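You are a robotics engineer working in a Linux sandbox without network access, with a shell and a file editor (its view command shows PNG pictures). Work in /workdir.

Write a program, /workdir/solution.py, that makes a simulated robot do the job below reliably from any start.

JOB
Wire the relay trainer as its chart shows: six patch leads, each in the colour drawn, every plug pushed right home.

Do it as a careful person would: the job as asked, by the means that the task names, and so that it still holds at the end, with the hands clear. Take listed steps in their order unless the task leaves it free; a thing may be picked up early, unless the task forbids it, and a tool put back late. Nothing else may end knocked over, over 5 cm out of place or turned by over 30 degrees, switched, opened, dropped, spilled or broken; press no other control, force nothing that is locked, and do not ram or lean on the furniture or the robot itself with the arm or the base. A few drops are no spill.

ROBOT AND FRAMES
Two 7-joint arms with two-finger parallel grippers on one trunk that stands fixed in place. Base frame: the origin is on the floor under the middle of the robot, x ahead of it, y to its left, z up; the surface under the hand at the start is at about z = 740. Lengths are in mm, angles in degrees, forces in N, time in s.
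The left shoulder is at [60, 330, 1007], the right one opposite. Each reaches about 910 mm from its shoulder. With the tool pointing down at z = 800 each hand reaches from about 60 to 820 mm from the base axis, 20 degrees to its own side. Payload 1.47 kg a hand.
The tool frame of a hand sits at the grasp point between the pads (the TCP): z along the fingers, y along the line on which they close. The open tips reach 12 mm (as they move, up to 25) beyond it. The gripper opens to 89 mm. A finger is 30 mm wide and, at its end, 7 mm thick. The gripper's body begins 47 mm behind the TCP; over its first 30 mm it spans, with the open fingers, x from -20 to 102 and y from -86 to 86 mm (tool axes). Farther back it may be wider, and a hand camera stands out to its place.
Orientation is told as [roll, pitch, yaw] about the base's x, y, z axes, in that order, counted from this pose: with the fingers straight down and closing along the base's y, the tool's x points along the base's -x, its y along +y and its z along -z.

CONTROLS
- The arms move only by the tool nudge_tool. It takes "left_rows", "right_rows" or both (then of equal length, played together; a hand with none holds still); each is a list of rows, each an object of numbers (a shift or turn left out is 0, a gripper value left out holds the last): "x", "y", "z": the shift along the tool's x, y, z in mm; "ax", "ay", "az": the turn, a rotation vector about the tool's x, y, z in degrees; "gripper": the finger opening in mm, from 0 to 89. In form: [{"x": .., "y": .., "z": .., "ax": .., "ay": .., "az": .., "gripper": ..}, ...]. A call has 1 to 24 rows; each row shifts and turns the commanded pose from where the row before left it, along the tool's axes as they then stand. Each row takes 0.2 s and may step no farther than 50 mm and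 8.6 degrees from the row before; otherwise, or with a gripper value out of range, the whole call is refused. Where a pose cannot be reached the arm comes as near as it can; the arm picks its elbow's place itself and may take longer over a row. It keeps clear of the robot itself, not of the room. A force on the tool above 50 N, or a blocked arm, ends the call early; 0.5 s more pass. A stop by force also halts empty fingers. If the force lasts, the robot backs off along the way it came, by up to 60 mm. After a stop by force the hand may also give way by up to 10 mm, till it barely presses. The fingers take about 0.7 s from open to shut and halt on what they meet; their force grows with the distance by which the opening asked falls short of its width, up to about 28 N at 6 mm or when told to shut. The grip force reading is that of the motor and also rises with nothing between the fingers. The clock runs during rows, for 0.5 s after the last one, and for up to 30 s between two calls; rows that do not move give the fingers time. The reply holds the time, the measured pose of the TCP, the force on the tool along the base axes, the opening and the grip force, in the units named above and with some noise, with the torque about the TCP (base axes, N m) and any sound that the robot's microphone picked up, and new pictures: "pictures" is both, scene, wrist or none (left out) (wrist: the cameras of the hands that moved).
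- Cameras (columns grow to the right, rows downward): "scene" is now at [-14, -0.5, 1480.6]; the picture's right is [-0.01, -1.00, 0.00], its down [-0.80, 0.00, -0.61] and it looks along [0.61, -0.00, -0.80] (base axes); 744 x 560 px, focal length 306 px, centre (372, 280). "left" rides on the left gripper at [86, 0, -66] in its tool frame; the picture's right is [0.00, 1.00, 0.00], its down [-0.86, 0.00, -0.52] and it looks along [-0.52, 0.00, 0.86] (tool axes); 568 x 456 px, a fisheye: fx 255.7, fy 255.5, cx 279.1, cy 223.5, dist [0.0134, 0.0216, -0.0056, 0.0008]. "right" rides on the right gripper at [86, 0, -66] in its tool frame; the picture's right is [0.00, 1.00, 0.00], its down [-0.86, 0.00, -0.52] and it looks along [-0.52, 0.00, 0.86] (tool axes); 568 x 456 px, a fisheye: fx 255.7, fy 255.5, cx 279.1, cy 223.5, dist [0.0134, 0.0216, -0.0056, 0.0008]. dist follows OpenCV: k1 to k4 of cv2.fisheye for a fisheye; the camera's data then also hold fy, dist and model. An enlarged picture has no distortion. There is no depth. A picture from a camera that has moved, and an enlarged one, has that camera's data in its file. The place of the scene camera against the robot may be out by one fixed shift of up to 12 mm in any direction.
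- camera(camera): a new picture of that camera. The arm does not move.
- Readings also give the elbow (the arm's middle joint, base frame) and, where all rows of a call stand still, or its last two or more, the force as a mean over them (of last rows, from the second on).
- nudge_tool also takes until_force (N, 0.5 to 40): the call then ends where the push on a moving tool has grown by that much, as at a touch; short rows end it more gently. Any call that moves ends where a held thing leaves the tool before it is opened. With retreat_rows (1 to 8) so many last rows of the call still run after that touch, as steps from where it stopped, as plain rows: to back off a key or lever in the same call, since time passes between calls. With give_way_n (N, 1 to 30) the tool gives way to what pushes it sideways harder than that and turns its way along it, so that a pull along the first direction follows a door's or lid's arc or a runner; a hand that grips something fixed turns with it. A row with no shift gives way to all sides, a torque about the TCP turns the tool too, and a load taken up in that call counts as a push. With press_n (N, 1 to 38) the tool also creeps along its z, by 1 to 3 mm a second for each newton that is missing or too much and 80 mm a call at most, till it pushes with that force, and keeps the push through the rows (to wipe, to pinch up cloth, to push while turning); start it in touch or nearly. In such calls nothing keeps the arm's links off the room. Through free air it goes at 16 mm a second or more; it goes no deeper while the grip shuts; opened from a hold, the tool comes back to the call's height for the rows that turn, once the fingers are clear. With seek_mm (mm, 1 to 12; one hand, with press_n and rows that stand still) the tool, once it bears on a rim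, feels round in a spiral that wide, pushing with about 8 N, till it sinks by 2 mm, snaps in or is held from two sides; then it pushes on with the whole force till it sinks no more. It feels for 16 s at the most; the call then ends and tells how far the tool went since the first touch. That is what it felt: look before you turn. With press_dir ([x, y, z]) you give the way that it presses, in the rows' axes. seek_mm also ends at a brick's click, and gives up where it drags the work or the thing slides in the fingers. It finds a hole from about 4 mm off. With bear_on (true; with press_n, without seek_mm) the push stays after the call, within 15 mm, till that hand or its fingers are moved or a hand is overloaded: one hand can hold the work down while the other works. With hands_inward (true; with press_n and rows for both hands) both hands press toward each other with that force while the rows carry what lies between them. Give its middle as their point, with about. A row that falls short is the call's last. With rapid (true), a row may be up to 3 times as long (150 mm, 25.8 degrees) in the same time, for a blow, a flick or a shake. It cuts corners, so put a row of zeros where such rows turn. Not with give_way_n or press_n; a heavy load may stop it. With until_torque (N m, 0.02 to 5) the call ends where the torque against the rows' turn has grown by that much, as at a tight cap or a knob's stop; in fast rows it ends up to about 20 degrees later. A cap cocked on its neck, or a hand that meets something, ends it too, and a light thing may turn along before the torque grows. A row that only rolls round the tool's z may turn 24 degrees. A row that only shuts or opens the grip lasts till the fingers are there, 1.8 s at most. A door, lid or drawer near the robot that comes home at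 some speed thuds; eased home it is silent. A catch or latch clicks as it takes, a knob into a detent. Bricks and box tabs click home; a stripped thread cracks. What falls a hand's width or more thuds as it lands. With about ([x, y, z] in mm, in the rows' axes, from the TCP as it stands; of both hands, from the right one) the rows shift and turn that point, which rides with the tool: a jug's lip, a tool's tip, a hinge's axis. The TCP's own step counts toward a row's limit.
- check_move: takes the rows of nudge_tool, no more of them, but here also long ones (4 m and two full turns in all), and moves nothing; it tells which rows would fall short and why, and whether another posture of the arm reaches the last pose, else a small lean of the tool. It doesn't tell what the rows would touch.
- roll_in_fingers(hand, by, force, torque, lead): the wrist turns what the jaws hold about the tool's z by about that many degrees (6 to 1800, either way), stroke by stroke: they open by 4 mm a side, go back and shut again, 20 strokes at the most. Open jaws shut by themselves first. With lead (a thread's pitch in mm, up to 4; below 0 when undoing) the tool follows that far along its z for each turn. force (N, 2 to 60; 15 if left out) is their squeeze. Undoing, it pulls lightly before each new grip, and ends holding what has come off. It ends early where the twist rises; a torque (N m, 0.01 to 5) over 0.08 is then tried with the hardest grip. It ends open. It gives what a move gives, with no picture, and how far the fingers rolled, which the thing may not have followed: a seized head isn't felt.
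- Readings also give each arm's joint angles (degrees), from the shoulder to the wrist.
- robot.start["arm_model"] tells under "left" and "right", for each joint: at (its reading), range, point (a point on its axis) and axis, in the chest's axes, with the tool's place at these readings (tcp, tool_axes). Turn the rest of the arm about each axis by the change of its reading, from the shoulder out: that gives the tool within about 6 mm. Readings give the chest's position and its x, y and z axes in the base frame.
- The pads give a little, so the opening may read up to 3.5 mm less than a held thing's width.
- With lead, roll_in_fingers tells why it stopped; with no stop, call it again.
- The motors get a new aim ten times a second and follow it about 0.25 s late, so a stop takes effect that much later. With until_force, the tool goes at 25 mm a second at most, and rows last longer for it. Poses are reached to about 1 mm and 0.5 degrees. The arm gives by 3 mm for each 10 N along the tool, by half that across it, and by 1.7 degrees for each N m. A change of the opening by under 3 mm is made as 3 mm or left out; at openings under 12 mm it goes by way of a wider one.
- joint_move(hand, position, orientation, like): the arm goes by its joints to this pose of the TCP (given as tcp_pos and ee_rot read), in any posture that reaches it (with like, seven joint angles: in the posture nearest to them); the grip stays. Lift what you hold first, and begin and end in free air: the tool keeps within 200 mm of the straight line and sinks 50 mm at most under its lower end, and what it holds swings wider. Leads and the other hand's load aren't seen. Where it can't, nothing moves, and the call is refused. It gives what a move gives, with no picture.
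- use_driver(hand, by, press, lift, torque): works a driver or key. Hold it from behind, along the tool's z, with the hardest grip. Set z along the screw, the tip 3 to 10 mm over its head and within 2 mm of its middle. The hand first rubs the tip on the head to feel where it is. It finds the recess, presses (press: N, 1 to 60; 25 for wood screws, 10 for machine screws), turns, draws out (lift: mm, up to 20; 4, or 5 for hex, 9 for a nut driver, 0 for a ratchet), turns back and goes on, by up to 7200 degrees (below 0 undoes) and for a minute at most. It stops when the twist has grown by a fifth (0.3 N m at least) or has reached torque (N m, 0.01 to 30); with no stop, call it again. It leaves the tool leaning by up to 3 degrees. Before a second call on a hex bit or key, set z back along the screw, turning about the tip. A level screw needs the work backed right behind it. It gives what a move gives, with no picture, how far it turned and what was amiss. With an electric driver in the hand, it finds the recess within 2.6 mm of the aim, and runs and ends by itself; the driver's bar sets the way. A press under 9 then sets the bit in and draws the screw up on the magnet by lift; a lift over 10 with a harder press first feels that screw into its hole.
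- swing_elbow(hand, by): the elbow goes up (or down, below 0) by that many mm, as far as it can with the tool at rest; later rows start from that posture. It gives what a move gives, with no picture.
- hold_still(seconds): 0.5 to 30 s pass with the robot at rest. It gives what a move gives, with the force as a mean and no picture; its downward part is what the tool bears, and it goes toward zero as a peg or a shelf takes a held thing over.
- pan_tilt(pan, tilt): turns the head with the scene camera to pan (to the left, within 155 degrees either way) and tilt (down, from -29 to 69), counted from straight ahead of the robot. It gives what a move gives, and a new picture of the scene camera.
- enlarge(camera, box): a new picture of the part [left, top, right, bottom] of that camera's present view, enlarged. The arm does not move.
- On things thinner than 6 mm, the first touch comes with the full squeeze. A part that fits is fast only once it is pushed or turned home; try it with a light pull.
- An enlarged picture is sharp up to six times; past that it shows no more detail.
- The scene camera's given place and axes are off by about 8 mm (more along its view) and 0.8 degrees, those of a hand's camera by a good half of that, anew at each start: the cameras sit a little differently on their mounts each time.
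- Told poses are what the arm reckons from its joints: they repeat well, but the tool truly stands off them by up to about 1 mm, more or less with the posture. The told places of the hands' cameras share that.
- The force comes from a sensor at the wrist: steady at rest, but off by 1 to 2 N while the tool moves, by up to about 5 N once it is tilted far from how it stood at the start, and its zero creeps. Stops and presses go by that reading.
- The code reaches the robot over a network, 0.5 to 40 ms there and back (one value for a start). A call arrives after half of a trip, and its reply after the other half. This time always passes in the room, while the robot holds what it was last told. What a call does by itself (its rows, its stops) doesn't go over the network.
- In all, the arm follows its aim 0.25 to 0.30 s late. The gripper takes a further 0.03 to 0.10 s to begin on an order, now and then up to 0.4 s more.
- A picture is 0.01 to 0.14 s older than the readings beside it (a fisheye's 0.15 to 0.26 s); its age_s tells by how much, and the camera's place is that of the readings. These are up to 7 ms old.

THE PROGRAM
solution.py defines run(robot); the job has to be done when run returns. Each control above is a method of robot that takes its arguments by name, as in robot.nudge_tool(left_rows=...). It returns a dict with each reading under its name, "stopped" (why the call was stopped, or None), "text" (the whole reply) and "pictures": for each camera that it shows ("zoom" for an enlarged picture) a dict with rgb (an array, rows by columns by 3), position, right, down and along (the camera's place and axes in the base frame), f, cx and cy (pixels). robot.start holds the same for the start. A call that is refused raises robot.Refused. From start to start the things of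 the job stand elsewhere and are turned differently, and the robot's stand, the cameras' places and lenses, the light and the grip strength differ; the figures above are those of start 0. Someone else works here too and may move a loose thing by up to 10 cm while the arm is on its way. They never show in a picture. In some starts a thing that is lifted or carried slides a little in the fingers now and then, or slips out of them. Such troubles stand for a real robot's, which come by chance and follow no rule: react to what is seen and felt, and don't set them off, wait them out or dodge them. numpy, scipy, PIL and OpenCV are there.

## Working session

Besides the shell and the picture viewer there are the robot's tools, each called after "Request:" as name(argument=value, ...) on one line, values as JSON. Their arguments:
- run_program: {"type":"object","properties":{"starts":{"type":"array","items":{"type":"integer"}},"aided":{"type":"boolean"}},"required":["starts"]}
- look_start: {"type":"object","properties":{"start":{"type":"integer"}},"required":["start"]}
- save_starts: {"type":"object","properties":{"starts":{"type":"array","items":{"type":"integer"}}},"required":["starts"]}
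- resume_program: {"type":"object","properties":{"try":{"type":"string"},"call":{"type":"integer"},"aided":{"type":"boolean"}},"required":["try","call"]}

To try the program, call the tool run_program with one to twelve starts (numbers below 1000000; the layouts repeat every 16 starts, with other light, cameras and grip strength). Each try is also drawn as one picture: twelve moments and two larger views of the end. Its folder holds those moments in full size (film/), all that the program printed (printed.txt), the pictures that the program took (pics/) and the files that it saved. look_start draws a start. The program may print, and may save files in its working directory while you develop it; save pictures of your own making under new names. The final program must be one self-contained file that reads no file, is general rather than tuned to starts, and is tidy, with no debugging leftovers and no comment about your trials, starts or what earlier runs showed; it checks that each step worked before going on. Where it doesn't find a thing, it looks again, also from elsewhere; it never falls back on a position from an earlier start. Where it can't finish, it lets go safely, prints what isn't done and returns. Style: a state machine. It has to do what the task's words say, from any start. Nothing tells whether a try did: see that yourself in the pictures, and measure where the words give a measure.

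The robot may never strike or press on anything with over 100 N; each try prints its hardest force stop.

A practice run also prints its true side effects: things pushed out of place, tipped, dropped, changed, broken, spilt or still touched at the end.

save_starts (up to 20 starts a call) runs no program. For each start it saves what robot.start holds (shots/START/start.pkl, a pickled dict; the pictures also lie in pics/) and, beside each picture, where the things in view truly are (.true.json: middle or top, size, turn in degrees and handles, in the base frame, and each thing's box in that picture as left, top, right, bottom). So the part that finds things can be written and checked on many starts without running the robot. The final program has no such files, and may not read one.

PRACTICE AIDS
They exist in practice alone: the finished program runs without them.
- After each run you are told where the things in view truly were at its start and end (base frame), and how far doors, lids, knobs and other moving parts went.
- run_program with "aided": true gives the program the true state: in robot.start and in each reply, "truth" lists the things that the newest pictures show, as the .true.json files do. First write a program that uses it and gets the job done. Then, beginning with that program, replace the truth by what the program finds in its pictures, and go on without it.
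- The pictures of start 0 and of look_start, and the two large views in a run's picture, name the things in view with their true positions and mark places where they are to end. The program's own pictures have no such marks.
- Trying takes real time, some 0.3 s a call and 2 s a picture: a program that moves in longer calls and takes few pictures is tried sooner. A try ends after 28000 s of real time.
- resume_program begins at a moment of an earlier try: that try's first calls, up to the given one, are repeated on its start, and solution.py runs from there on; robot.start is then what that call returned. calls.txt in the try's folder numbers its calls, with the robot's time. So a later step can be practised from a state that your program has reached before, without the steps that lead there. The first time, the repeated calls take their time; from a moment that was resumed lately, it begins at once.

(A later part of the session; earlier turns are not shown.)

```bash
cd /workdir/dev; cat src/3_chart.py src/4_arm.py src/5_hand.py
```

```text
# ---------------------------------------------------------------- the chart

def chart_planes():
    """Planes in which the chart's face may stand, scaled so that its symbols match the sockets."""
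    for x, yaw in itertools.product(range(720, 1100, 20), range(-24, 25, 6)):
        axes = turn(UP * yaw) @ turn([0, CHART_TILT - 90, 0])
        yield Frame(np.array([x, -40.0, 980.0]), axes * CHART_SCALE)


def flatten_chart(view, plane):
    """The chart's socket field as a straight picture with its grid, and the symbols' pixels."""
    symbols = find_collars(view, plane, reach=10, least=0.5)
    if len(symbols) < 10:
        return None
    pixels = view.project(np.array(list(symbols.values())))
    places = np.array([SOCKETS[name][:2] for name in symbols])
    mapping, _ = cv2.findHomography(places, pixels, cv2.RANSAC, 2.5 * view.pixels_per_mm(plane.origin))
    if mapping is None:
        return None
    points = grid(span(70, 1.0) - 50, span(185, 1.0))
    pixels = cv2.perspectiveTransform(points[..., :2], mapping).astype(np.float32)
    return cv2.remap(view.rgb, pixels[..., 0], pixels[..., 1], cv2.INTER_LINEAR), points


def trace_lines(on_line, points):
    """The cheapest way along the lines between each two symbols that have one, as its cost beyond
    its length and its pixels. Bends cost extra, so a way runs straight on where two lines cross."""
    from_symbol = {name: distance(points, place) for name, place in SOCKETS.items()}
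    toll = np.where(on_line, 1.0, 14.0)
    toll[np.min(list(from_symbol.values()), axis=0) < SYMBOL_RADIUS] = 200
    index, toll = np.arange(toll.size).reshape(toll.shape), toll.ravel()
    here = index[1:-1, 1:-1].ravel()
    steps = [(1, 0), (1, 1), (0, 1), (-1, 1), (-1, 0), (-1, -1), (0, -1), (1, -1)]
    edges = []
    for way, step in enumerate(steps):
        there = here + step[0] * index.shape[1] + step[1]
        for bend in (-1, 0, 1):
            edges.append((here * 8 + (way + bend) % 8, there * 8 + way,
                          toll[there] * np.hypot(*step) + 40 * abs(bend)))
    a, b, cost = (np.concatenate(column) for column in zip(*edges))
    graph = coo_matrix((cost, (a, b)), shape=(toll.size * 8,) * 2).tocsr()
    rims = {name: index[on_line & (gap < SYMBOL_RADIUS + 1.5)] for name, gap in from_symbol.items()}
    rims = {name: (rim[:, None] * 8 + np.arange(8)).ravel() for name, rim in rims.items() if len(rim)}
    ways = {}
    for start, end in itertools.combinations(rims, 2):
        costs, before, _ = dijkstra(graph, indices=rims[start], min_only=True, return_predecessors=True)
        states = [rims[end][np.argmin(costs[rims[end]])]]
        while before[states[-1]] >= 0:
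            states.append(before[states[-1]])
        pixels = np.array(states) // 8
        if np.sum(toll[pixels] > 1) <= 18:
            drawn = np.isin(index, pixels).astype(np.uint8)
            ways[start, end] = (costs[states[0]] - len(pixels), cv2.dilate(drawn, disc(9)) > 0)
    return ways


def read_wiring(picture, points):
    """The chart's connections as (colour, socket, socket), or None where they are not clear."""
    off_symbols = np.min([distance(points, place) for place in SOCKETS.values()], 0) > SYMBOL_RADIUS
    wiring = []
    for colour in COLOURS:
        strength = cv2.morphologyEx(tint(picture, colour), cv2.MORPH_TOPHAT, disc(9)) * off_symbols
        on_line = strength > 0.45 * max(np.percentile(strength, 99.6), 0.15)
        ways = trace_lines(on_line, points)
        readings = [(np.inf, np.inf, ())]
        for count in (1, 2, 3):
            for pairs in itertools.combinations(ways, count):
                if len({name for pair in pairs for name in pair}) == 2 * count:
                    left_over = np.sum(on_line & ~np.any([ways[pair][1] for pair in pairs], axis=0))
                    readings.append((sum(ways[pair][0] for pair in pairs) + 5 * left_over, left_over, pairs))
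        _, left_over, pairs = min(readings)
        if left_over > 0.12 * on_line.sum():
            return None
        wiring += [(colour, *pair) for pair in pairs]
    sockets = {name for link in wiring for name in link[1:]}
    return wiring if len(wiring) == LEAD_COUNT and len(sockets) == 2 * LEAD_COUNT else None


# ---------------------------------------------------------------- the arm and what is in its way

def box_points(xs, ys, zs, step):
    """Points on the faces of a box."""
    ticks = [np.linspace(a, b, max(2, int(np.ceil(abs(b - a) / step)) + 1)) for a, b in (xs, ys, zs)]
    points = np.stack(np.meshgrid(*ticks, indexing="ij"), -1)
    on_face = np.ones(points.shape[:3], bool)
    on_face[1:-1, 1:-1, 1:-1] = False
    return points[on_face]


def finger_points(opening):
    """The outline of both fingers in the tool's frame."""
    half = opening / 2
    finger = np.concatenate([box_points((-15, 15), (half, half + 7), (15, 25), 7.5),
                             box_points((-15, 15), (half, half + 14), (-20, 14), 10)])
    return np.concatenate([finger, finger * [1, -1, 1]])


def hand_points(opening):
    """The outline of the gripper behind its fingers, with the camera, in the tool's frame."""
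    half = opening / 2
    link = np.linspace([7, half + 14, -20], [7, half + 52, -45], 6)
    side = np.concatenate([box_points((-13, 13), (half, half + 18), (-47, -25), 11),
                           link, link * [-1, 1, 1]])
    return np.concatenate([side, side * [1, -1, 1],
                           box_points((-22, 31), (-52, 52), (-77, -47), 13),
                           box_points((-37, 37), (-50, 50), (-160, -77), 25),
                           box_points((-57, -33), (-17, 17), (-121, -83), 17),
                           box_points((70, 104), (-18, 18), (-107, -66), 12),
                           box_points((104, 116), (-18, 18), (-100, -80), 12),
                           box_points((-38, 38), (-38, 38), (-290, -160), 40)])


class Relief:
    """A height map of what the arm must keep off."""
    STEP = 2.0
    CORNER = np.array([0.0, -900.0])

    def __init__(self, level):
        self.heights = np.full((650, 900), level, np.float32)

    def cells(self, points):
        cells = np.rint((points[..., :2] - self.CORNER) / self.STEP).astype(int)
        return np.clip(cells, 0, np.array(self.heights.shape) - 1)

    def add(self, points, top, margin):
        """Raise the map to `top` under the points' convex hull, widened by the margin."""
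        angles = np.linspace(0, 360, 12, endpoint=False)
        rim = np.reshape(points, (-1, 1, 3)) + margin * np.array([direction(a) for a in angles])
        cells = self.cells(rim.reshape(-1, 3))
        low, high = cells.min(0), cells.max(0) + 1
        mask = np.zeros(high - low, np.uint8)
        cv2.fillConvexPoly(mask, cv2.convexHull((cells - low)[:, ::-1].astype(np.int32)), 1)
        part = self.heights[low[0]:high[0], low[1]:high[1]]
        part[mask > 0] = np.maximum(part[mask > 0], top)

    def gap(self, points):
        """How high each point is above the map."""
        cells = self.cells(points)
        return points[..., 2] - self.heights[cells[..., 0], cells[..., 1]]


def carried_along(positions, axes, points):
    """Points of the tool's frame at many poses of the tool."""
    return positions[:, None] + points @ np.swapaxes(axes, 1, 2)


class Arm:
    """The kinematics of one arm, for many sets of joint angles at once."""
    LINK_RADIUS = 52.0

    def __init__(self, start, side):
        model = start["arm_model"][side]
        chest = Frame(np.array(start["chest position"]), np.array(start["chest axes"]).T)
        self.zero, self.limits = np.array(model["at"]), np.array(model["range"]).T
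        self.pivots = chest.out(model["point"])
        self.hinges = unit(np.array(model["axis"]) @ chest.axes.T)
        u, _, vt = np.linalg.svd(chest.axes @ np.array(model["tool_axes"]).T)
        self.tool = Frame(chest.out(model["tcp"]), u @ vt)
        self.sign = 1 if side == "left" else -1

    def forward(self, joints):
        """The tool's positions and axes, and the joints' pivots and hinges."""
        joints = np.atleast_2d(joints)
        axes, shift = np.tile(np.eye(3), (len(joints), 1, 1)), np.zeros((len(joints), 3))
        pivots, hinges = [], []
        for pivot, hinge, angles in zip(self.pivots, self.hinges, (joints - self.zero).T):
            pivots.append(axes @ pivot + shift)
            hinges.append(axes @ hinge)
            axes = axes @ turn(angles[:, None] * hinge)
            shift = pivots[-1] - axes @ pivot
        return (axes @ self.tool.origin + shift, axes @ self.tool.axes,
                np.stack(pivots, 1), np.stack(hinges, 1))

    def pose(self, joints):
        positions, axes, _, _ = self.forward(joints)
        return Frame(positions[0], axes[0])

    def solve(self, positions, axes, seeds, rounds=36):
        """Joint angles for these poses, each from its seed, and whether each pose is reached."""
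        joints = np.array(np.atleast_2d(seeds), float)
        low, high = self.limits[0] + 6, self.limits[1] - 6
        low[3] = 36  # short of the stretched elbow
        for count in range(rounds):
            now, now_axes, pivots, hinges = self.forward(joints)
            miss = np.c_[(positions - now) / 250, np.radians(turn_of(axes @ np.swapaxes(now_axes, 1, 2)))]
            columns = np.concatenate([np.cross(hinges, now[:, None] - pivots) / 250, hinges], -1)
            jacobian = np.swapaxes(columns, 1, 2)
            wish = 0.01 * (np.maximum(low + 12 - joints, 0) - np.maximum(joints - high + 12, 0))
            wish[:, 2] -= 0.002 * joints[:, 2]
            wish *= count < rounds - 10
            push = np.linalg.solve(jacobian @ columns + 2e-3 * np.eye(6),
                                   miss[..., None] - jacobian @ wish[..., None])
            step = (columns @ push)[..., 0] + wish
            step *= np.minimum(1, 0.4 / (np.abs(step).max(1, keepdims=True) + 1e-9))
            joints = np.clip(joints + np.degrees(step), low, high)
        return joints, np.linalg.norm(miss, axis=1) < 1e-3

    def postures(self, poses, present):
        """Joint angles that reach these poses, from several seeds, and the index of each one's pose."""
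        wrists = [(60, -130), (60, 0), (60, 130), (-50, 0)]
        index = np.repeat(np.arange(len(poses)), len(wrists) + 1)
        seeds = []
        for pose in poses:
            bearing = -self.sign * azimuth_of(pose.origin - self.pivots[0])
            seeds += [present] + [[bearing, 25, 0, 115, 0, bend, spin] for bend, spin in wrists]
        joints, reached = self.solve(np.array([pose.origin for pose in poses])[index],
                                     np.array([pose.axes for pose in poses])[index], seeds)
        return joints[reached], index[reached]

    def strain(self, joints):
        """A cost that grows near the joints' limits, the stretched elbow and a wound-up wrist."""
        room = np.minimum(joints - self.limits[0], self.limits[1] - joints)
        return (np.maximum(18 - room, 0).sum(1) / 6 + np.maximum(65 - joints[:, 3], 0) / 10
                + np.abs(joints[:, [2, 4, 6]]) @ [1 / 60, 1 / 90, 1 / 180])

    def link_gap(self, joints, relief):
        """How far the forearm and the wrist stay above the map."""
        pivots = self.forward(joints)[2]
        spine = np.concatenate([np.linspace(pivots[:, 3], pivots[:, 4], 7, axis=1), pivots[:, 6:]], 1)
        skin = [-UP] + [direction(a, -35) for a in range(0, 360, 60)]
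        return relief.gap(spine[:, :, None] + self.LINK_RADIUS * np.array(skin)).min((1, 2))

    def route(self, start, goal, allowed, stray, depth=2):
        """Postures to pass by straight moves of the joints, up to the goal, or None. `allowed`
        judges postures; `stray` is how far the tool may leave the straight line."""
        count = int(np.clip(np.abs(goal - start).max() / 3, 8, 40))
        way = np.linspace(start, goal, count)
        positions = self.forward(way)[0]
        line = np.linspace(positions[0], positions[-1], count)
        sinks = positions[:, 2].min() < line[:, 2].min() - 35
        if not sinks and distance(positions, line).max() < stray and allowed(way[1:-1]).all():
            return [goal]
        if depth == 0:
            return None
        halfway = (start + goal) / 2
        vias = line.mean(0) + np.array([[0, 0, 0], [0, 0, 25], [0, 0, 55], [-60, 0, 30], [0, 0, 100],
                                        [-80, 0, 80], [0, 0, 170]])
        joints, reached = self.solve(vias, self.pose(halfway).axes, [halfway] * len(vias), rounds=20)
        for via in joints[reached & allowed(joints)]:
            first = self.route(start, via, allowed, stray, depth - 1)
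            second = first and self.route(via, goal, allowed, stray, depth - 1)
            if second:
                return first + second
        return None


def trip(start, goals):
    """A cost for the way from one posture to others."""
    return np.abs(goals - start).max(-1) / 120


# ---------------------------------------------------------------- one hand of the robot

class Hand:
    """Moves, readings and pictures of one hand."""

    def __init__(self, robot, side):
        self.robot, self.side = robot, side
        self.arm = Arm(robot.start, side)
        self.sign = self.arm.sign
        self.reply = robot.start
        self.error = np.zeros(6)
        self.parked = False
        self.last_look = None
        self.bias = np.zeros(3)  # where the bores were felt, against where they were seen
        self.sounds = ""

    def move(self, control, **arguments):
        """Call a control that moves this hand; False where it was stopped."""
        self.parked = False
        self.reply = control(**arguments)
        self.sounds += "".join(line for line in self.reply["text"].split("\n") if line.startswith("heard"))
        return not self.reply["stopped"]

    def reading(self, name):
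        return np.array(self.reply[f"{self.side}_{name}"], float)

    @property
    def pose(self):
        turned = Rotation.from_euler("xyz", self.reading("ee_rot"), degrees=True).as_matrix()
        return Frame(self.reading("tcp_pos"), turned @ TOOL_DOWN)

    @property
    def joints(self):
        return self.reading("joint angles")

    @property
    def opening(self):
        return float(self.reading("gripper_width"))

    def nudge(self, rows, **options):
        return all(self.move(self.robot.nudge_tool, **{f"{self.side}_rows": rows[first:first + 24]}, **options)
                   for first in range(0, len(rows), 24))

    def glide(self, *targets, step=25.0, opening=None, **options):
        """Move the tool in straight lines through these poses; False where it was stopped."""
        rows, pose = [], self.pose
        for target in targets:
            shift, spin = target.origin - pose.origin, turn_of(pose.axes.T @ target.axes)
            count = int(np.ceil(max(np.linalg.norm(shift) / step, np.linalg.norm(spin) / 6, 1)))
            for done in range(count):
                values = np.r_[shift @ pose.axes @ turn(spin * done / count), spin] / count
                rows.append(dict(zip(("x", "y", "z", "ax", "ay", "az"), map(float, values))))
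            pose = target
        if opening is not None:
            rows[0]["gripper"] = float(opening)
        return self.nudge(rows, **options)

    def shift(self, by, **options):
        return self.glide(self.pose.shifted(by), **options)

    def grip(self, opening, wait=0):
        self.nudge([{"gripper": float(opening)}] + [{}] * wait)

    def press(self, force, rows=6, rock=0.0):
        """Push straight down with this force for so many rows, giving way sideways or else rocking
        to all sides by so many mm."""
        axes = self.pose.axes
        ways = [direction(90 * row) * rock for row in range(rows - 1)]
        steps = np.diff([np.zeros(3), *ways, np.zeros(3)], axis=0) @ axes
        return self.nudge([dict(zip("xyz", map(float, step))) for step in steps], press_n=force,
                          press_dir=(-UP @ axes).tolist(), **({} if rock else {"give_way_n": 1}))

    def ease(self, route):
        """Go through these postures by rows that start and end gently. False where it was stopped."""
        postures = np.array([self.joints, *route])
        stages = len(route) * (1 - np.cos(np.linspace(0, np.pi, 22)[1:])) / 2
        joints = [np.interp(stages, range(len(postures)), angles) for angles in postures.T]
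        return self.glide(*map(self.arm.pose, np.transpose(joints)), step=45)

    def travel(self, route):
        """Go through these postures by the joints, or by rows where that is refused. False where it
        was stopped."""
        for joints in route:
            pose = self.arm.pose(joints)
            angles = Rotation.from_matrix(pose.axes @ TOOL_DOWN).as_euler("xyz", degrees=True)
            try:
                free = self.move(self.robot.joint_move, hand=self.side, position=pose.origin.tolist(),
                                 orientation=angles.tolist(), like=joints.tolist())
            except self.robot.Refused:
                free = self.glide(*map(self.arm.pose, np.linspace(self.joints, joints, 9)[1:]))
            if not free or distance(self.pose.origin, pose.origin) > 20:
                return False
        return True

    def settle(self):
        self.move(self.robot.hold_still, seconds=0.5)

    def look(self):
        self.settle()
        picture = self.robot.camera(camera=self.side)["pictures"][self.side]
        view = View(picture, self.pose.axes, self.error)
        self.last_look = (view, self.pose)
        return view

    def zoom(self, points):
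        """An enlarged picture that holds these points."""
        self.settle()
        view, pose = self.last_look
        box = view.box_round(pose.out(self.pose.into(points)))
        picture = self.robot.enlarge(camera=self.side, box=box)["pictures"]["zoom"]
        return View(picture, self.pose.axes, self.error)
```

```bash
cd /workdir/dev; cat src/6_plan.py
```

```text
# ---------------------------------------------------------------- the bench, and plans on it

@dataclass(eq=False)
class Plug:
    colour: str
    rod: Rod
    mate: "Plug" = None
    socket: str = None
    home: bool = False
    disturbed: bool = False  # it may have moved since it was last seen
    put_off: int = 0


@dataclass(frozen=True)
class Style:
    """A way to pinch a lying plug with a corner of the pads. The hand leans over its camera's side,
    which is the cord's unless flipped, rolls round the plug and is skewed against it."""
    lean: float
    roll: float = 0
    skew: float = 0
    flip: bool = False

    @property
    def fit_to_plug_in(self):
        return not self.flip and 18 <= self.lean <= 28 and abs(self.roll) <= 6 and abs(self.skew) <= 30

    @property
    def opening(self):
        return 22 + 0.45 * abs(self.skew)

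    @property
    def sweep(self):
        """The fingers' outline as they close."""
        return np.concatenate([finger_points(opening) for opening in np.linspace(13, self.opening, 3)])

    @property
    def cost(self):
        if self.fit_to_plug_in:
            return abs(self.lean - 20) / 6 + abs(self.roll) / 3 + abs(self.skew) / 12
        return 14 + abs(self.lean) / 20 + abs(self.roll) / 4 + abs(self.skew) / 15


STYLES = [Style(*values) for values in itertools.chain(
    itertools.product((20, 26), (0, -6, 6), (0, -15, 15, -30, 30)),
    itertools.product((0, -12, 12, -24, 32, -36), (0, -8, 8, -15, 15), (0, -20, 20, -40, 40), (False, True)))]
CORD_STYLES = [Style(*values) for values in itertools.product((0, 12, -15, -30), (0, -15, 15, -30, 30),
                                                              (0, -30, 30), (False, True))]
# In the tool's frame: a plug that is pinched by its body, and one whose shoulder the fingers bear on.
USUAL_HOLD = Rod(np.array([-31.5, 0, 35]), direction(180, 20))
PUSHING_HOLD = Rod(FINGER_EDGE + SHOULDER * USUAL_HOLD.axis, USUAL_HOLD.axis)


@dataclass
class Pinch:
    """A style applied to a plug: the tool's pose, the way in, and how the plug will be held.
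    Applied to a cord, the real plug lies `overhang` ahead of the held one."""
    style: Style
    pose: Frame
    inwards: np.ndarray
    depth: float
    held: Rod
    overhang: float = 0.0

    @property
    def deep_enough(self):
        return self.depth > (4.2 if self.style.fit_to_plug_in else 1.5)

    @property
    def ready(self):
        return self.pose.shifted(-19 * self.inwards)

    @property
    def hover(self):
        return self.ready.shifted(65 * UP)


def make_pinch(rod, style, relief):
    ahead = -rod.axis if style.flip else rod.axis
    above = unit(UP - ahead * ahead[2])
    upright = (turn(above * style.skew) @ turn(ahead * style.roll)
               @ np.c_[-ahead, np.cross(above, ahead), -above])
    axes, inwards = upright @ turn([0, -style.lean, 0]), upright[:, 2]
    side, slope = (1 if style.lean >= 0 else -1), np.tan(np.radians(max(abs(style.lean), 1)))
    overlap = min(15, BODY_RADIUS * (1 / slope - slope) / 2)
    pivot = rod.middle - side * (14.5 - overlap) * ahead
    corner = pivot + side * overlap * upright[:, 0] + BODY_RADIUS * inwards
    pose = Frame(corner - axes @ [15 * side, 0, 25], axes)
    blocked = max(0, -relief.gap(pose.out(style.sweep)).min()) / max(-inwards[2], 0.3)
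    pose = pose.shifted(-blocked * inwards)
    turned = turn(above * style.skew)
    aligned = Rod(pivot + turned @ (rod.tip - pivot), turned @ rod.axis)
    return Pinch(style, pose, inwards, BODY_RADIUS - blocked, aligned.into(pose))


def plumb_pose(held, heading, tip):
    """The tool's pose, pointing to that azimuth, at which the held plug hangs plumb with its tip there."""
    axes = tool_axes(heading, 70)
    axes = Rotation.align_vectors([-UP], [axes @ held.axis])[0].as_matrix() @ axes
    return Frame(tip - axes @ held.tip, axes)


def way_out(pose):
    """Poses by which open fingers leave a standing plug: backwards, from under its cord."""
    lifted = pose.shifted(10 * UP)
    back = lifted.shifted(-90 * pose.axes[:, 2])
    return [lifted, back, back.shifted(40 * UP)]


def lying_pose(held, rod):
    """The tool's pose at which the held plug lies about as the rod does, with the fingers no lower."""
    lean = np.clip(np.degrees(np.arctan(held.axis[2] / -held.axis[0])), -40, 28)
    axes = tool_axes(0, -lean)
    axes = turn(UP * (azimuth_of(rod.axis) - azimuth_of(axes @ held.axis))) @ axes
    pose = Frame(rod.middle - axes @ held.middle, axes)
    lowest = pose.out(np.concatenate([finger_points(13), held.rings(PROFILE[1:10])]))[:, 2].min()
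    return pose.shifted((rod.middle[2] - BODY_RADIUS - lowest) * UP)


def under_the_hand(heading, way):
    """A cost for a cord that leaves a socket this way while the fingers point to that azimuth."""
    return max(45 - abs((azimuth_of(way) - heading) % 360 - 180), 0) / 12


class Bench:
    """What is known of the things on the table."""

    def __init__(self):
        self.panel = None
        self.chart = None
        self.plugs = []

    @property
    def table(self):
        return NOMINAL_TABLE if self.panel is None else self.panel.origin[2] + TABLE_LEVEL

    def floor_of(self, socket):
        return self.panel.out(SOCKETS[socket] + COLLAR_FLOOR * UP)

    def seated(self, socket):
        return Rod(self.floor_of(socket) - PIN_END * UP, -UP)

    def filled(self):
        return [plug.socket for plug in self.plugs if plug.socket]

    def loose(self, colour=None):
        return [plug for plug in self.plugs if not plug.socket and colour in (None, plug.colour)]

    def block(self, block):
        return self.panel.out(box_points(block[0:2], block[2:4], (PANEL_LEVEL, block[4]), 20))

    def chart_slices(self):
        """The chart's stand as upright blocks, each with its top."""
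        for low, high in itertools.pairwise(range(-200, 121, 20)):
            face = self.chart.out([[low, -200, 0], [low, 200, 0]])
            yield (np.concatenate([face, face + 200 * direction(self.chart.yaw)]),
                   self.chart.out([high, 0, 0])[2])

    def relief(self, margin, arcs=False, without=()):
        """Heights of things widened by the margin, and with `arcs` of the cords over the sockets."""
        relief = Relief(self.table)
        if self.panel is not None:
            for block in TRAINER_BLOCKS:
                relief.add(self.block(block), self.panel.origin[2] + block[4], margin)
        if self.chart is not None:
            for points, top in self.chart_slices():
                relief.add(points, top, margin + 12)
        for plug in self.plugs:
            if plug in without:
                continue
            if plug.socket:
                for along, radius in [(TAIL + 35, 16)] if arcs else [(SHOULDER, BODY_RADIUS), (TAIL + 5, 3.5)]:
                    top = self.seated(plug.socket).at(along)
                    relief.add(top, top[2], margin + radius)
            else:
                ends = plug.rod.at(np.array([5, TAIL - 5]))
                relief.add(ends, ends[:, 2].max() + BODY_RADIUS, margin + BODY_RADIUS - 2)
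        return relief

    def not_leads(self, view):
        """A mask of the picture's coloured things that are no loose leads."""
        things = [self.block(block) for block in TRAINER_BLOCKS[3:]]
        things += [Rod(self.floor_of(name), UP).rings([(0, 11.5)]) for name in ("+1", "+2", "-1", "-2")]
        things += [self.seated(name).rings([(PIN_END, 10), (SHOULDER + 6, 10)]) for name in self.filled()]
        things += [self.chart.out(grid(np.arange(x, x + 41, 20), np.arange(y, y + 51, 25)).reshape(-1, 3))
                   for x in range(-195, 60, 40) for y in range(-200, 200, 50)]
        mask = np.zeros(view.rgb.shape[:2], np.uint8)
        for points in things:
            if view.frame.into(points)[:, 2].min() > 5:
                pixels = np.clip(view.project(points), -5000, 5000).astype(np.int32)
                cv2.fillConvexPoly(mask, cv2.convexHull(pixels), 1)
        return mask

    def table_grid(self, view, middle, reach):
        """Points 1 mm apart at the height of a lying plug, and where the view shows them freely."""
        points = grid(span(reach[0], 1.0), span(reach[1], 1.0)) + [*middle[:2], self.table + BODY_RADIUS]
        return points, view.shows(points) & (view.sample(points, self.not_leads(view)) == 0)

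    def sight_plugs(self, view, colour, middle, reach):
        """The loose plugs of a colour that the view shows round a place, taken to lie flat."""
        rods = []
        for rod in spot_plugs(view, colour, *self.table_grid(view, middle, reach)):
            eye, level = view.frame.origin, self.panel.origin[2] + PANEL_LEVEL + BODY_RADIUS
            on_panel = eye + (rod.middle - eye) * (level - eye[2]) / (rod.middle[2] - eye[2])
            if np.all(np.abs(self.panel.into(on_panel)[:2]) < [110, 180]):
                rod = Rod.around(on_panel, rod.axis)
            outline = body_outline(view, colour, rod)
            if outline is not None:
                rod, misfit = fit_plug([(view, outline)], rod, trust_height=True)
                evidence = tail_evidence(view, colour, rod)
                if misfit < 1.2 or abs(evidence) > 0.15:
                    rods.append(rod if evidence > 0 else rod.flipped())
        return rods

    def clearance(self, hand, relief, margin, held=None, anchor=None, leash=np.inf):
        """A test of postures: the arm and what it holds keep off the relief, and the held plug's
        tail stays within `leash` of the anchor."""
        points = np.concatenate([finger_points(40), hand_points(40)]
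                                + ([held.at(np.arange(0.0, 60, 10))] if held else []))

        def allowed(joints):
            positions, axes, _, _ = hand.arm.forward(joints)
            good = relief.gap(carried_along(positions, axes, points)).min(1) > margin
            if anchor is not None:
                good &= distance(positions + axes @ held.at(TAIL), anchor) < leash
            return good & (hand.arm.link_gap(joints, relief) > margin)
        return allowed

    def pinches(self, hand, plug, rod, styles):
        """The ways in which this hand can pinch a plug lying there, as (cost, pinch, joints at hover)."""
        tight, wide = (self.relief(margin, without=[plug]) for margin in (1.5, 8))
        options = []
        for style in styles:
            pinch = make_pinch(rod, style, tight)
            body = pinch.pose.out(hand_points(style.opening))
            if pinch.deep_enough and tight.gap(body).min() > 4:
                snug = min(wide.gap(body).min() - 8, wide.gap(pinch.pose.out(finger_points(style.opening))).min() + 4)
                options.append((style.cost + 2.5 * (snug < 0), pinch))
        if not options:
            return []
        joints, index = hand.arm.postures([pinch.pose for _, pinch in options], hand.joints)
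        if not len(index):
            return []
        hovers = [options[i][1].hover for i in index]
        raised, reached = hand.arm.solve(np.array([pose.origin for pose in hovers]),
                                         np.array([pose.axes for pose in hovers]), joints, rounds=10)
        good = reached & (hand.arm.link_gap(joints, wide) > 10) & (np.abs(raised - joints).max(1) < 45)
        costs = hand.arm.strain(joints) + trip(hand.joints, raised)
        return sorted(((options[i][0] + cost, options[i][1], hover)
                       for i, cost, hover in zip(index[good], costs[good], raised[good])),
                      key=lambda option: option[0])

    def approaches(self, hand, plug, held, socket, trailing=None):
        """The ways in which this hand can put the held plug into the socket, as (cost, heading, joints).
        The back row is cheaper, so that it is filled while the front row is free. The hand had better
        not lie over a cord that is `trailing` from there to a place."""
        tight, wide = (self.relief(margin, arcs=margin > 5, without=[plug]) for margin in (2, 6))
        points = np.concatenate([hand_points(24), finger_points(24) + [3, 0, 0]])
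        options = []
        for heading in self.panel.yaw + np.arange(-60, 61, 5):
            pose = plumb_pose(held, heading, self.seated(socket).tip + 2 * UP)
            if tight.gap(pose.out(points)).min() > 0:
                cost = (abs(heading - self.panel.yaw) / 30 + min(100 * np.mean(wide.gap(pose.out(points)) < 0), 3)
                        - SOCKETS[socket][0] / 15)
                if trailing is not None:
                    cost += under_the_hand(heading, trailing - pose.origin)
                options.append((cost, heading, pose))
        if not options:
            return []
        joints, index = hand.arm.postures([pose for *_, pose in options], hand.joints)
        if not len(index):
            return []
        good = hand.arm.link_gap(joints, wide) > 5
        costs = hand.arm.strain(joints) + trip(hand.joints, joints)
        return sorted(((options[i][0] + cost, options[i][1], posture)
                       for i, cost, posture in zip(index[good], costs[good], joints[good])),
                      key=lambda option: option[0])

    def lookouts(self, point, aside):
        """Poses from which the hand camera, `aside` of a point, has it in the free half of its picture."""
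        poses = []
        for height, side in itertools.product((250, 310), range(0, 360, 45)):
            axes = tool_axes(side, 17 - np.degrees(np.arctan(aside @ direction(side) / height)))
            poses.append(Frame(np.r_[(point + aside)[:2], self.table + height] - axes @ HAND_CAMERA, axes))
        return poses

    def room_round(self, point):
        """How far a point is from the trainer's walls."""
        return np.linalg.norm(np.maximum(np.abs(self.panel.into(point)[:2]) - [110, 180], 0))

    def landings(self, hand, plug, socket, heading):
        """Places in front of the trainer for the mate of a plug that goes into the socket, as (cost, rod)."""
        floor = self.floor_of(socket)
        others = [other.rod.at(np.arange(0.0, 230, 20)) for other in self.loose() if other not in (plug, plug.mate)]
        options = []
        for reach, bearing in lattice(range(200, 301, 20), range(100, 261, 10)):
            way = direction(self.panel.yaw + bearing)
            rod = Rod(np.r_[(floor + reach * way)[:2], self.table + BODY_RADIUS], way)
            room = min([self.room_round(rod.middle)] + [distance(points, rod.middle).min() for points in others])
            beyond = [(120 - room) / 15, (NEAREST_PLACE - rod.middle[0]) / 8, (abs(rod.tip[1]) - 380) / 40,
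                      (distance(rod.tip[:2], hand.arm.pivots[0, :2]) - 540) / 25, (abs(bearing - 180) - 50) / 30]
            options.append((np.maximum(beyond, 0).sum() + abs(reach - 260) / 100 + under_the_hand(heading, way), rod))
        return options

    def hoist_way(self, start, goal):
        """Where a lead that is lifted at `start` should hang on its way round the trainer to the goal.
        For each point of the way there are choices, the best first."""
        x, y, _ = self.panel.into(start)
        if x < -170:
            way = [[[min(x, -200), y, 0]]]
        else:
            y = np.sign(y) * np.clip(abs(y), 290, 380)
            way = [[[along, y, 0] for along in np.arange(min(x, 100), -200, -60)], [[-190, np.sign(y) * 270, 0]]]
        return [self.panel.out(choices) for choices in way] + [[goal]]

    def hanging_poses(self, places, camera_sides):
        """Poses of the tool at which the held lead hangs free over one of the places."""
        return [Frame(np.r_[(place - HANG_AHEAD * direction(side))[:2], self.table + HANG_HEIGHT], tool_axes(side, 15))
                for place in places for side in camera_sides]

    def resting_places(self, plug, socket, now):
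        """Open places for a plug, the best first. Its cord, coming from the socket, would turn
        it with the pin pointing away."""
        goal, crowded = self.floor_of(socket), self.relief(25, arcs=True, without=[plug])
        options = []
        for x, y, azimuth in lattice(range(-280, 81, 30), range(-360, 361, 30), range(0, 360, 30)):
            rod = Rod.around(self.panel.out([x, y, TABLE_LEVEL + BODY_RADIUS]), direction(azimuth))
            if (rod.middle[0] > NEAREST_PLACE and distance(rod.at(TAIL), goal) < SLACK_SPAN
                    and crowded.gap(rod.at(np.arange(-5.0, 90, 10))).min() > 0):
                options.append((distance(rod.middle, now.middle) / 200 + (1 - rod.axis @ now.axis) / 2
                                + 1 - rod.axis @ unit((rod.middle - goal) * [1, 1, 0])
                                + max(0, 150 - self.room_round(rod.middle)) / 40
                                + max(0, rod.middle[0] - 680) / 25, rod))
        return [rod for _, rod in sorted(options, key=lambda option: option[0])]
```

```bash
cd /workdir/dev; sed -n 1,330p src/7_job.py
```

```text
# ---------------------------------------------------------------- the job

class Stuck(Exception):
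    """What is being tried keeps failing."""


class Job:
    """The state machine. Each state is a method that returns the next state, or None at the end."""
    SETBACKS = 7  # so many are borne before a plug is put off,
    ROUNDS = 4    # and so often it is taken up

    def __init__(self, robot):
        self.robot = robot
        self.hands = [Hand(robot, "left"), Hand(robot, "right")]
        self.bench = Bench()
        self.scene_error = np.zeros(6)
        self.panel_map = None
        self.wiring = []
        self.hand = None       # the hand at work,
        self.plug = None       # the plug that it works on,
        self.sockets = []      # the sockets that this may go into,
        self.socket = None     # and the one chosen
        self.pinch = None
        self.held = None       # the plug's rod in the tool's frame while it is held
        self.heading = None    # the azimuth to which the fingers point at the socket
        self.target = None     # the mouth of the socket's bore
        self.setbacks = 0
        self.fumbles = 0       # failed pinches since the plug was last laid anew

    def run(self):
        state = self.find_trainer
        while state:
            try:
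                state = state()
            except Stuck as reason:
                print(f"Stuck: {reason}.")
                state = self.put_off if self.plug and state != self.put_off else None
        self.finish()

    def setback(self, what):
        self.setbacks += 1
        if self.setbacks > self.SETBACKS:
            raise Stuck(what)

    # ---- moving about

    def go(self, hand, joints, gently=False):
        """Take the arm to a posture, clear of everything, and a held plug no farther from its mate
        than need be. False where there is no way."""
        held, anchor, leashes = self.held if hand is self.hand else None, None, (np.inf, np.inf)
        if held:
            mate = self.plug.mate
            anchor = mate.rod.at(TAIL)
            need = max(distance(pose.out(held.at(TAIL)), anchor) for pose in (hand.pose, hand.arm.pose(joints)))
            leashes = (max(SLACK_SPAN - self.pinch.overhang, need + 15),
                       max(CORD_SPAN - self.pinch.overhang, need + 5) if mate.socket else np.inf)
        for margin, leash in (14, leashes[0]), (14, leashes[1]), (6, leashes[1]):
            relief = self.bench.relief(margin, arcs=margin > 10, without=[self.plug] if held else [])
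            allowed = self.bench.clearance(hand, relief, margin / 2, held, anchor, leash)
            route = hand.arm.route(hand.joints, joints, allowed, stray=70 if held else 150)
            if route:
                return hand.ease(route) if gently else hand.travel(route)
        return False

    def go_to(self, hand, *poses, gently=False):
        """Take the tool to the most convenient of these poses that is in free air."""
        joints, index = hand.arm.postures(poses, hand.joints)
        if not len(joints):
            return False
        free = self.bench.clearance(hand, self.bench.relief(10, arcs=True), 5)(joints)
        costs = hand.arm.strain(joints) + trip(hand.joints, joints) + index / 16
        return any(self.go(hand, posture, gently) for posture in joints[free][np.argsort(costs[free])[:6]])

    def park(self, hand):
        if not hand.parked:
            pose = Frame(np.array([380.0, hand.sign * 600, 1000]), tool_axes(0, 0))
            if not self.go_to(hand, pose):
                hand.shift(60 * UP, until_force=10)
                if not self.go_to(hand, pose):
                    raise Stuck(f"the {hand.side} arm cannot get out of the way")
            hand.parked = True

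    def take_turn(self, hand):
        for other in self.hands:
            if other is not hand:
                self.park(other)
        self.hand = hand

    def hands_for(self, point):
        """Both hands, the one on the point's side first."""
        y = point[1] - self.bench.panel.origin[1] / 2
        return sorted(self.hands, key=lambda hand: -hand.sign * y - 120 * (hand is self.hand))

    def go_over(self, point, aside):
        """Bring a hand's camera over a point and so far aside, or failing that nearer to the robot.
        False where neither hand gets there."""
        for back, hand in itertools.product((0, 90, 180), self.hands_for(point)):
            poses = self.bench.lookouts(point, aside - back * unit(point * [1, 1, 0]))
            if len(hand.arm.postures(poses, hand.joints)[0]):
                self.take_turn(hand)
                if self.go_to(hand, *poses):
                    return True
        return False

    # ---- looking

    def scene(self, points=None):
        """A picture of the scene camera, enlarged round the points if there are any."""
        view = View(self.robot.camera(camera="scene")["pictures"]["scene"], np.eye(3), self.scene_error)
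        return view if points is None else self.scene_zoom(view, points)

    def scene_zoom(self, view, points):
        reply = self.robot.enlarge(camera="scene", box=view.box_round(points, least=62))
        return View(reply["pictures"]["zoom"], np.eye(3), self.scene_error)

    def track_panel(self, view):
        """Update the trainer's place from a view; gives how far it has moved, or None if unseen."""
        old = self.bench.panel
        new = self.panel_map.locate(view, old, 8)
        if new is None:
            new = self.panel_map.locate(view, old, 125)
            new = new and self.panel_map.locate(view, new, 8)
        if new is None:
            return None
        self.bench.panel = new
        for plug in self.bench.plugs:
            if plug.socket:
                plug.rod = self.bench.seated(plug.socket)
        corners = [SOCKETS["+1"], SOCKETS["X2"]]
        return distance(new.out(corners), old.out(corners)).max()

    def update_plugs(self, rods):
        """Match rods that were seen to the loose plugs of the present colour. False where none
        was taken for the present plug."""
        plugs = self.bench.loose(self.plug.colour)
        options = list(rods) + [None] * len(plugs)

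        def cost(plug, rod):
            return 300 ** 2 if rod is None else distance(plug.rod.middle, rod.middle) ** 2
        order = min(itertools.permutations(options, len(plugs)), key=lambda order: sum(map(cost, plugs, order)))
        for plug, rod in zip(plugs, order):
            if rod is not None and (plug is self.plug or plug.disturbed or cost(plug, rod) < 130 ** 2):
                plug.rod, plug.disturbed = rod, False
        return order[plugs.index(self.plug)] is not None

    def sees_plug(self, place):
        """Look with the hand's camera, and note where the trainer and the plugs round the place are."""
        view = self.hand.look()
        self.track_panel(view)
        return self.update_plugs(self.bench.sight_plugs(view, self.plug.colour, place, (260, 260)))

    # ---- states: getting to know the bench

    def find_trainer(self):
        for hand in self.hands:
            self.park(hand)
        planes = [Frame(np.array([620, 0, NOMINAL_TABLE - TABLE_LEVEL]), turn(UP * yaw))
                  for yaw in range(-44, 45, 2)]
        for pan, tilt in (None, None), (0, 45), (20, 45), (-20, 45), (0, 32), (0, 58):
            if pan is not None:
                self.robot.pan_tilt(pan=pan, tilt=tilt)
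            view = self.scene()
            score, panel = find_socket_field(view, planes, (250, 400))
            chart_score, chart = find_socket_field(view, list(chart_planes()), (90, 300))
            if min(score, chart_score) > 0.6:
                self.bench.panel, self.bench.chart = panel, chart
                return self.calibrate
        raise Stuck("the trainer and its chart are not to be seen")

    def calibrate(self):
        """Find each hand camera's error, and the panel's exact place, from views of the sockets."""
        bench, sightings = self.bench, []
        for hand in self.hands[::-1]:
            self.take_turn(hand)
            views = []
            for (x, y, z), camera_side, pitch in CALIBRATION_POSES:
                pose = Frame(bench.panel.out([x, hand.sign * y, z]), tool_axes(hand.sign * camera_side, pitch))
                if self.go_to(hand, pose):
                    views.append(hand.look())
            error, panel, good = fit_panel(views, bench.panel, hand.error, move_panel=True)
            if len(good) < 3:
                self.setback("the sockets cannot be made out")
                return self.find_trainer
            hand.error, bench.panel = error, panel
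            sightings += good
        bench.panel.origin[2] = np.mean([panel.origin[2] for _, panel in sightings])
        self.panel_map = PanelMap(sightings)
        return self.read_chart

    def read_chart(self):
        bench = self.bench
        self.park(self.hand)
        view = self.scene()
        close = self.scene_zoom(view, bench.block(TRAINER_BLOCKS[0]))
        error, _, good = fit_panel([close], bench.panel, self.scene_error, move_panel=False)
        if good:
            self.scene_error = error
        _, rough = find_socket_field(view.corrected(self.scene_error), list(chart_planes()), (90, 300))
        close = self.scene_zoom(view, rough.out(grid([-130, 40], [-205, 205])))
        _, bench.chart = find_socket_field(close, [
            Frame(rough.origin + [x, 0, 0], turn(UP * yaw) @ rough.axes)
            for x in range(-20, 21, 10) for yaw in range(-6, 7, 2)], (30, 30))
        flat = flatten_chart(close, bench.chart)
        self.wiring = flat and read_wiring(*flat)
        if not self.wiring:
            self.setback("the chart cannot be read")
            self.robot.pan_tilt(pan=float(azimuth_of(rough.origin)) + 5 * (self.setbacks % 3 - 1), tilt=42)
            return self.read_chart
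        return self.find_leads

    def scene_plugs(self):
        """All loose plugs that the scene camera shows, by colour, and a view of the whole table."""
        bench, view = self.bench, self.scene()
        found = {colour: [] for colour in COLOURS}
        middle = bench.panel.out([-30, 0, TABLE_LEVEL])
        for side in (1, -1):
            centre, reach = middle + [0, side * 240, 0], (310, 290)
            close = self.scene_zoom(view, centre + grid([-reach[0], reach[0]], [-reach[1], reach[1]]) * 0.85)
            for colour, rods in found.items():
                rods += [rod for rod in bench.sight_plugs(close, colour, centre, reach)
                         if all(distance(rod.middle, other.middle) > 10 for other in rods)]
        return found, view

    def find_leads(self):
        bench = self.bench
        found, view = self.scene_plugs()
        points, usable = bench.table_grid(view, bench.panel.origin, (420, 720))
        bench.plugs = []
        for colour, rods in found.items():
            wanted = sum(link[0] == colour for link in self.wiring)
            if len(rods) < 2 * wanted:
                self.setback(f"not all {colour} plugs are to be seen")
                self.robot.pan_tilt(pan=8 * (self.setbacks % 3 - 1), tilt=44 + 6 * (self.setbacks % 2))
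                return self.find_leads
            costs = cord_distances(view, points, usable, colour, rods)
            order = min(itertools.permutations(range(len(rods)), 2 * wanted),
                        key=lambda order: costs[order[::2], order[1::2]].sum())
            for a, b in zip(order[::2], order[1::2]):
                first, second = Plug(colour, rods[a]), Plug(colour, rods[b])
                first.mate, second.mate = second, first
                bench.plugs += [first, second]
        return self.choose

    # ---- states: getting hold of a plug

    def open_tasks(self):
        """The plugs that may be next, as (rank, plug, sockets that it may go into). A lead is finished
        before the next is begun, and the back row comes first, since the hand reaches over the front row."""
        bench, filled = self.bench, self.bench.filled()
        tasks = [((0, 0, 0), plug.mate, [other]) for _, *ends in self.wiring for end, other in (ends, ends[::-1])
                 for plug in bench.plugs if plug.socket == end and other not in filled]
        for colour in COLOURS:
            links = [ends for own, *ends in self.wiring if own == colour and set(ends).isdisjoint(filled)]
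            leads = [plug for plug in bench.loose(colour)
                     if not plug.mate.socket and tuple(plug.rod.middle) < tuple(plug.mate.rod.middle)]
            order = min(itertools.permutations(leads, len(links)), key=lambda order: sum(
                distance(plug.rod.middle, bench.floor_of(end)) ** 2 for plug, ends in zip(order, links) for end in ends))
            for lead, ends in zip(order, links):
                rank = (1, -sum(SOCKETS[end][0] for end in ends), self.hands_for(lead.rod.middle)[0] is not self.hand)
                tasks += [(rank, lead, ends), (rank, lead.mate, ends)]
        return [task for task in tasks if task[1].put_off < self.ROUNDS]

    def choose(self):
        tasks = self.open_tasks()
        self.plug, self.setbacks, self.fumbles = None, 0, 0
        if not tasks or self.not_home() or any("pop" in hand.sounds for hand in self.hands):
            return self.inspect
        _, self.plug, self.sockets = min(tasks, key=lambda task: (task[1].put_off - bool(task[1].mate.socket), task[0]))
        self.socket = self.sockets[0]
        return self.find_plug if self.plug.disturbed else self.reach_plug

    def find_plug(self):
        """Look down on where the plug was, from outside the trainer at first and then from elsewhere."""
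        place = self.plug.rod.middle
        outwards = azimuth_of(place - self.bench.panel.origin)
        aside = direction(outwards + 100 * self.setbacks) * min(30 + 15 * self.setbacks, 100)
        if self.go_over(place, aside) and self.sees_plug(place):
            return self.reach_plug
        self.setback(f"a {self.plug.colour} plug is not to be found")
        return self.search_plug

    def search_plug(self):
        """Look over the whole table with the scene camera, and then all round the trainer with the hands'."""
        for hand in self.hands:
            self.park(hand)
        found, _ = self.scene_plugs()
        if self.setbacks % 2 and self.update_plugs(found[self.plug.colour]):
            return self.find_plug
        places = self.bench.panel.out(lattice((-200, 0, 190), (-260, 0, 260), [TABLE_LEVEL]))
        for place in sorted(places, key=lambda place: distance(place, self.plug.rod.middle)):
            if self.go_over(place, 40 * direction(70 * self.setbacks)) and self.sees_plug(place):
                return self.reach_plug
        return self.find_plug

    def hover_over(self, ways):
        """Bring a hand over the best pinch that it can get to, with a view to the socket.
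        `ways` lists the pinches for a hand."""
        options = []
        for hand in self.hands:
            onwards = min([20] + [way[0] for socket in self.sockets
                                  for way in self.bench.approaches(hand, self.plug, USUAL_HOLD, socket)[:1]])
            options += [(cost + onwards, hand, pinch, joints) for cost, pinch, joints in ways(hand)[:8]]
        for _, hand, pinch, joints in sorted(options, key=lambda option: option[0]):
            self.take_turn(hand)
            if self.go(hand, joints):
                self.pinch = pinch
                return True
        return False

    def reach_plug(self):
        """Bring a hand over the plug, and see from there that it lies where it was thought to."""
        plug, expected = self.plug, self.plug.rod
        if self.fumbles >= 3 or not self.hover_over(lambda hand: self.bench.pinches(hand, plug, expected, STYLES)):
            return self.pinch_cord
        self.sees_plug(expected.middle)
        if distance(plug.rod.middle, expected.middle) > 12 or plug.rod.axis @ unit(expected.axis * [1, 1, 0]) < 0.94:
            self.setback(f"a {plug.colour} plug does not lie still")
            return self.reach_plug
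        return self.pinch_plug

    def pinch_plug(self):
        """Measure the plug from close by and pick it up."""
        hand, plug, style = self.hand, self.plug, self.pinch.style
        far, relief, again = hand.last_look[0], self.bench.relief(1.5, without=[plug]), self.find_plug
        ready = make_pinch(plug.rod, style, relief).ready
        if hand.glide(ready.shifted(25 * UP), ready, step=18, opening=style.opening):
            close = hand.zoom(plug.rod.rings([(-15, 25), (TAIL + 15, 25)]))
            rod, share = measure_lying_plug(far, close, plug.colour, plug.rod)
            if share > 0.5:
```

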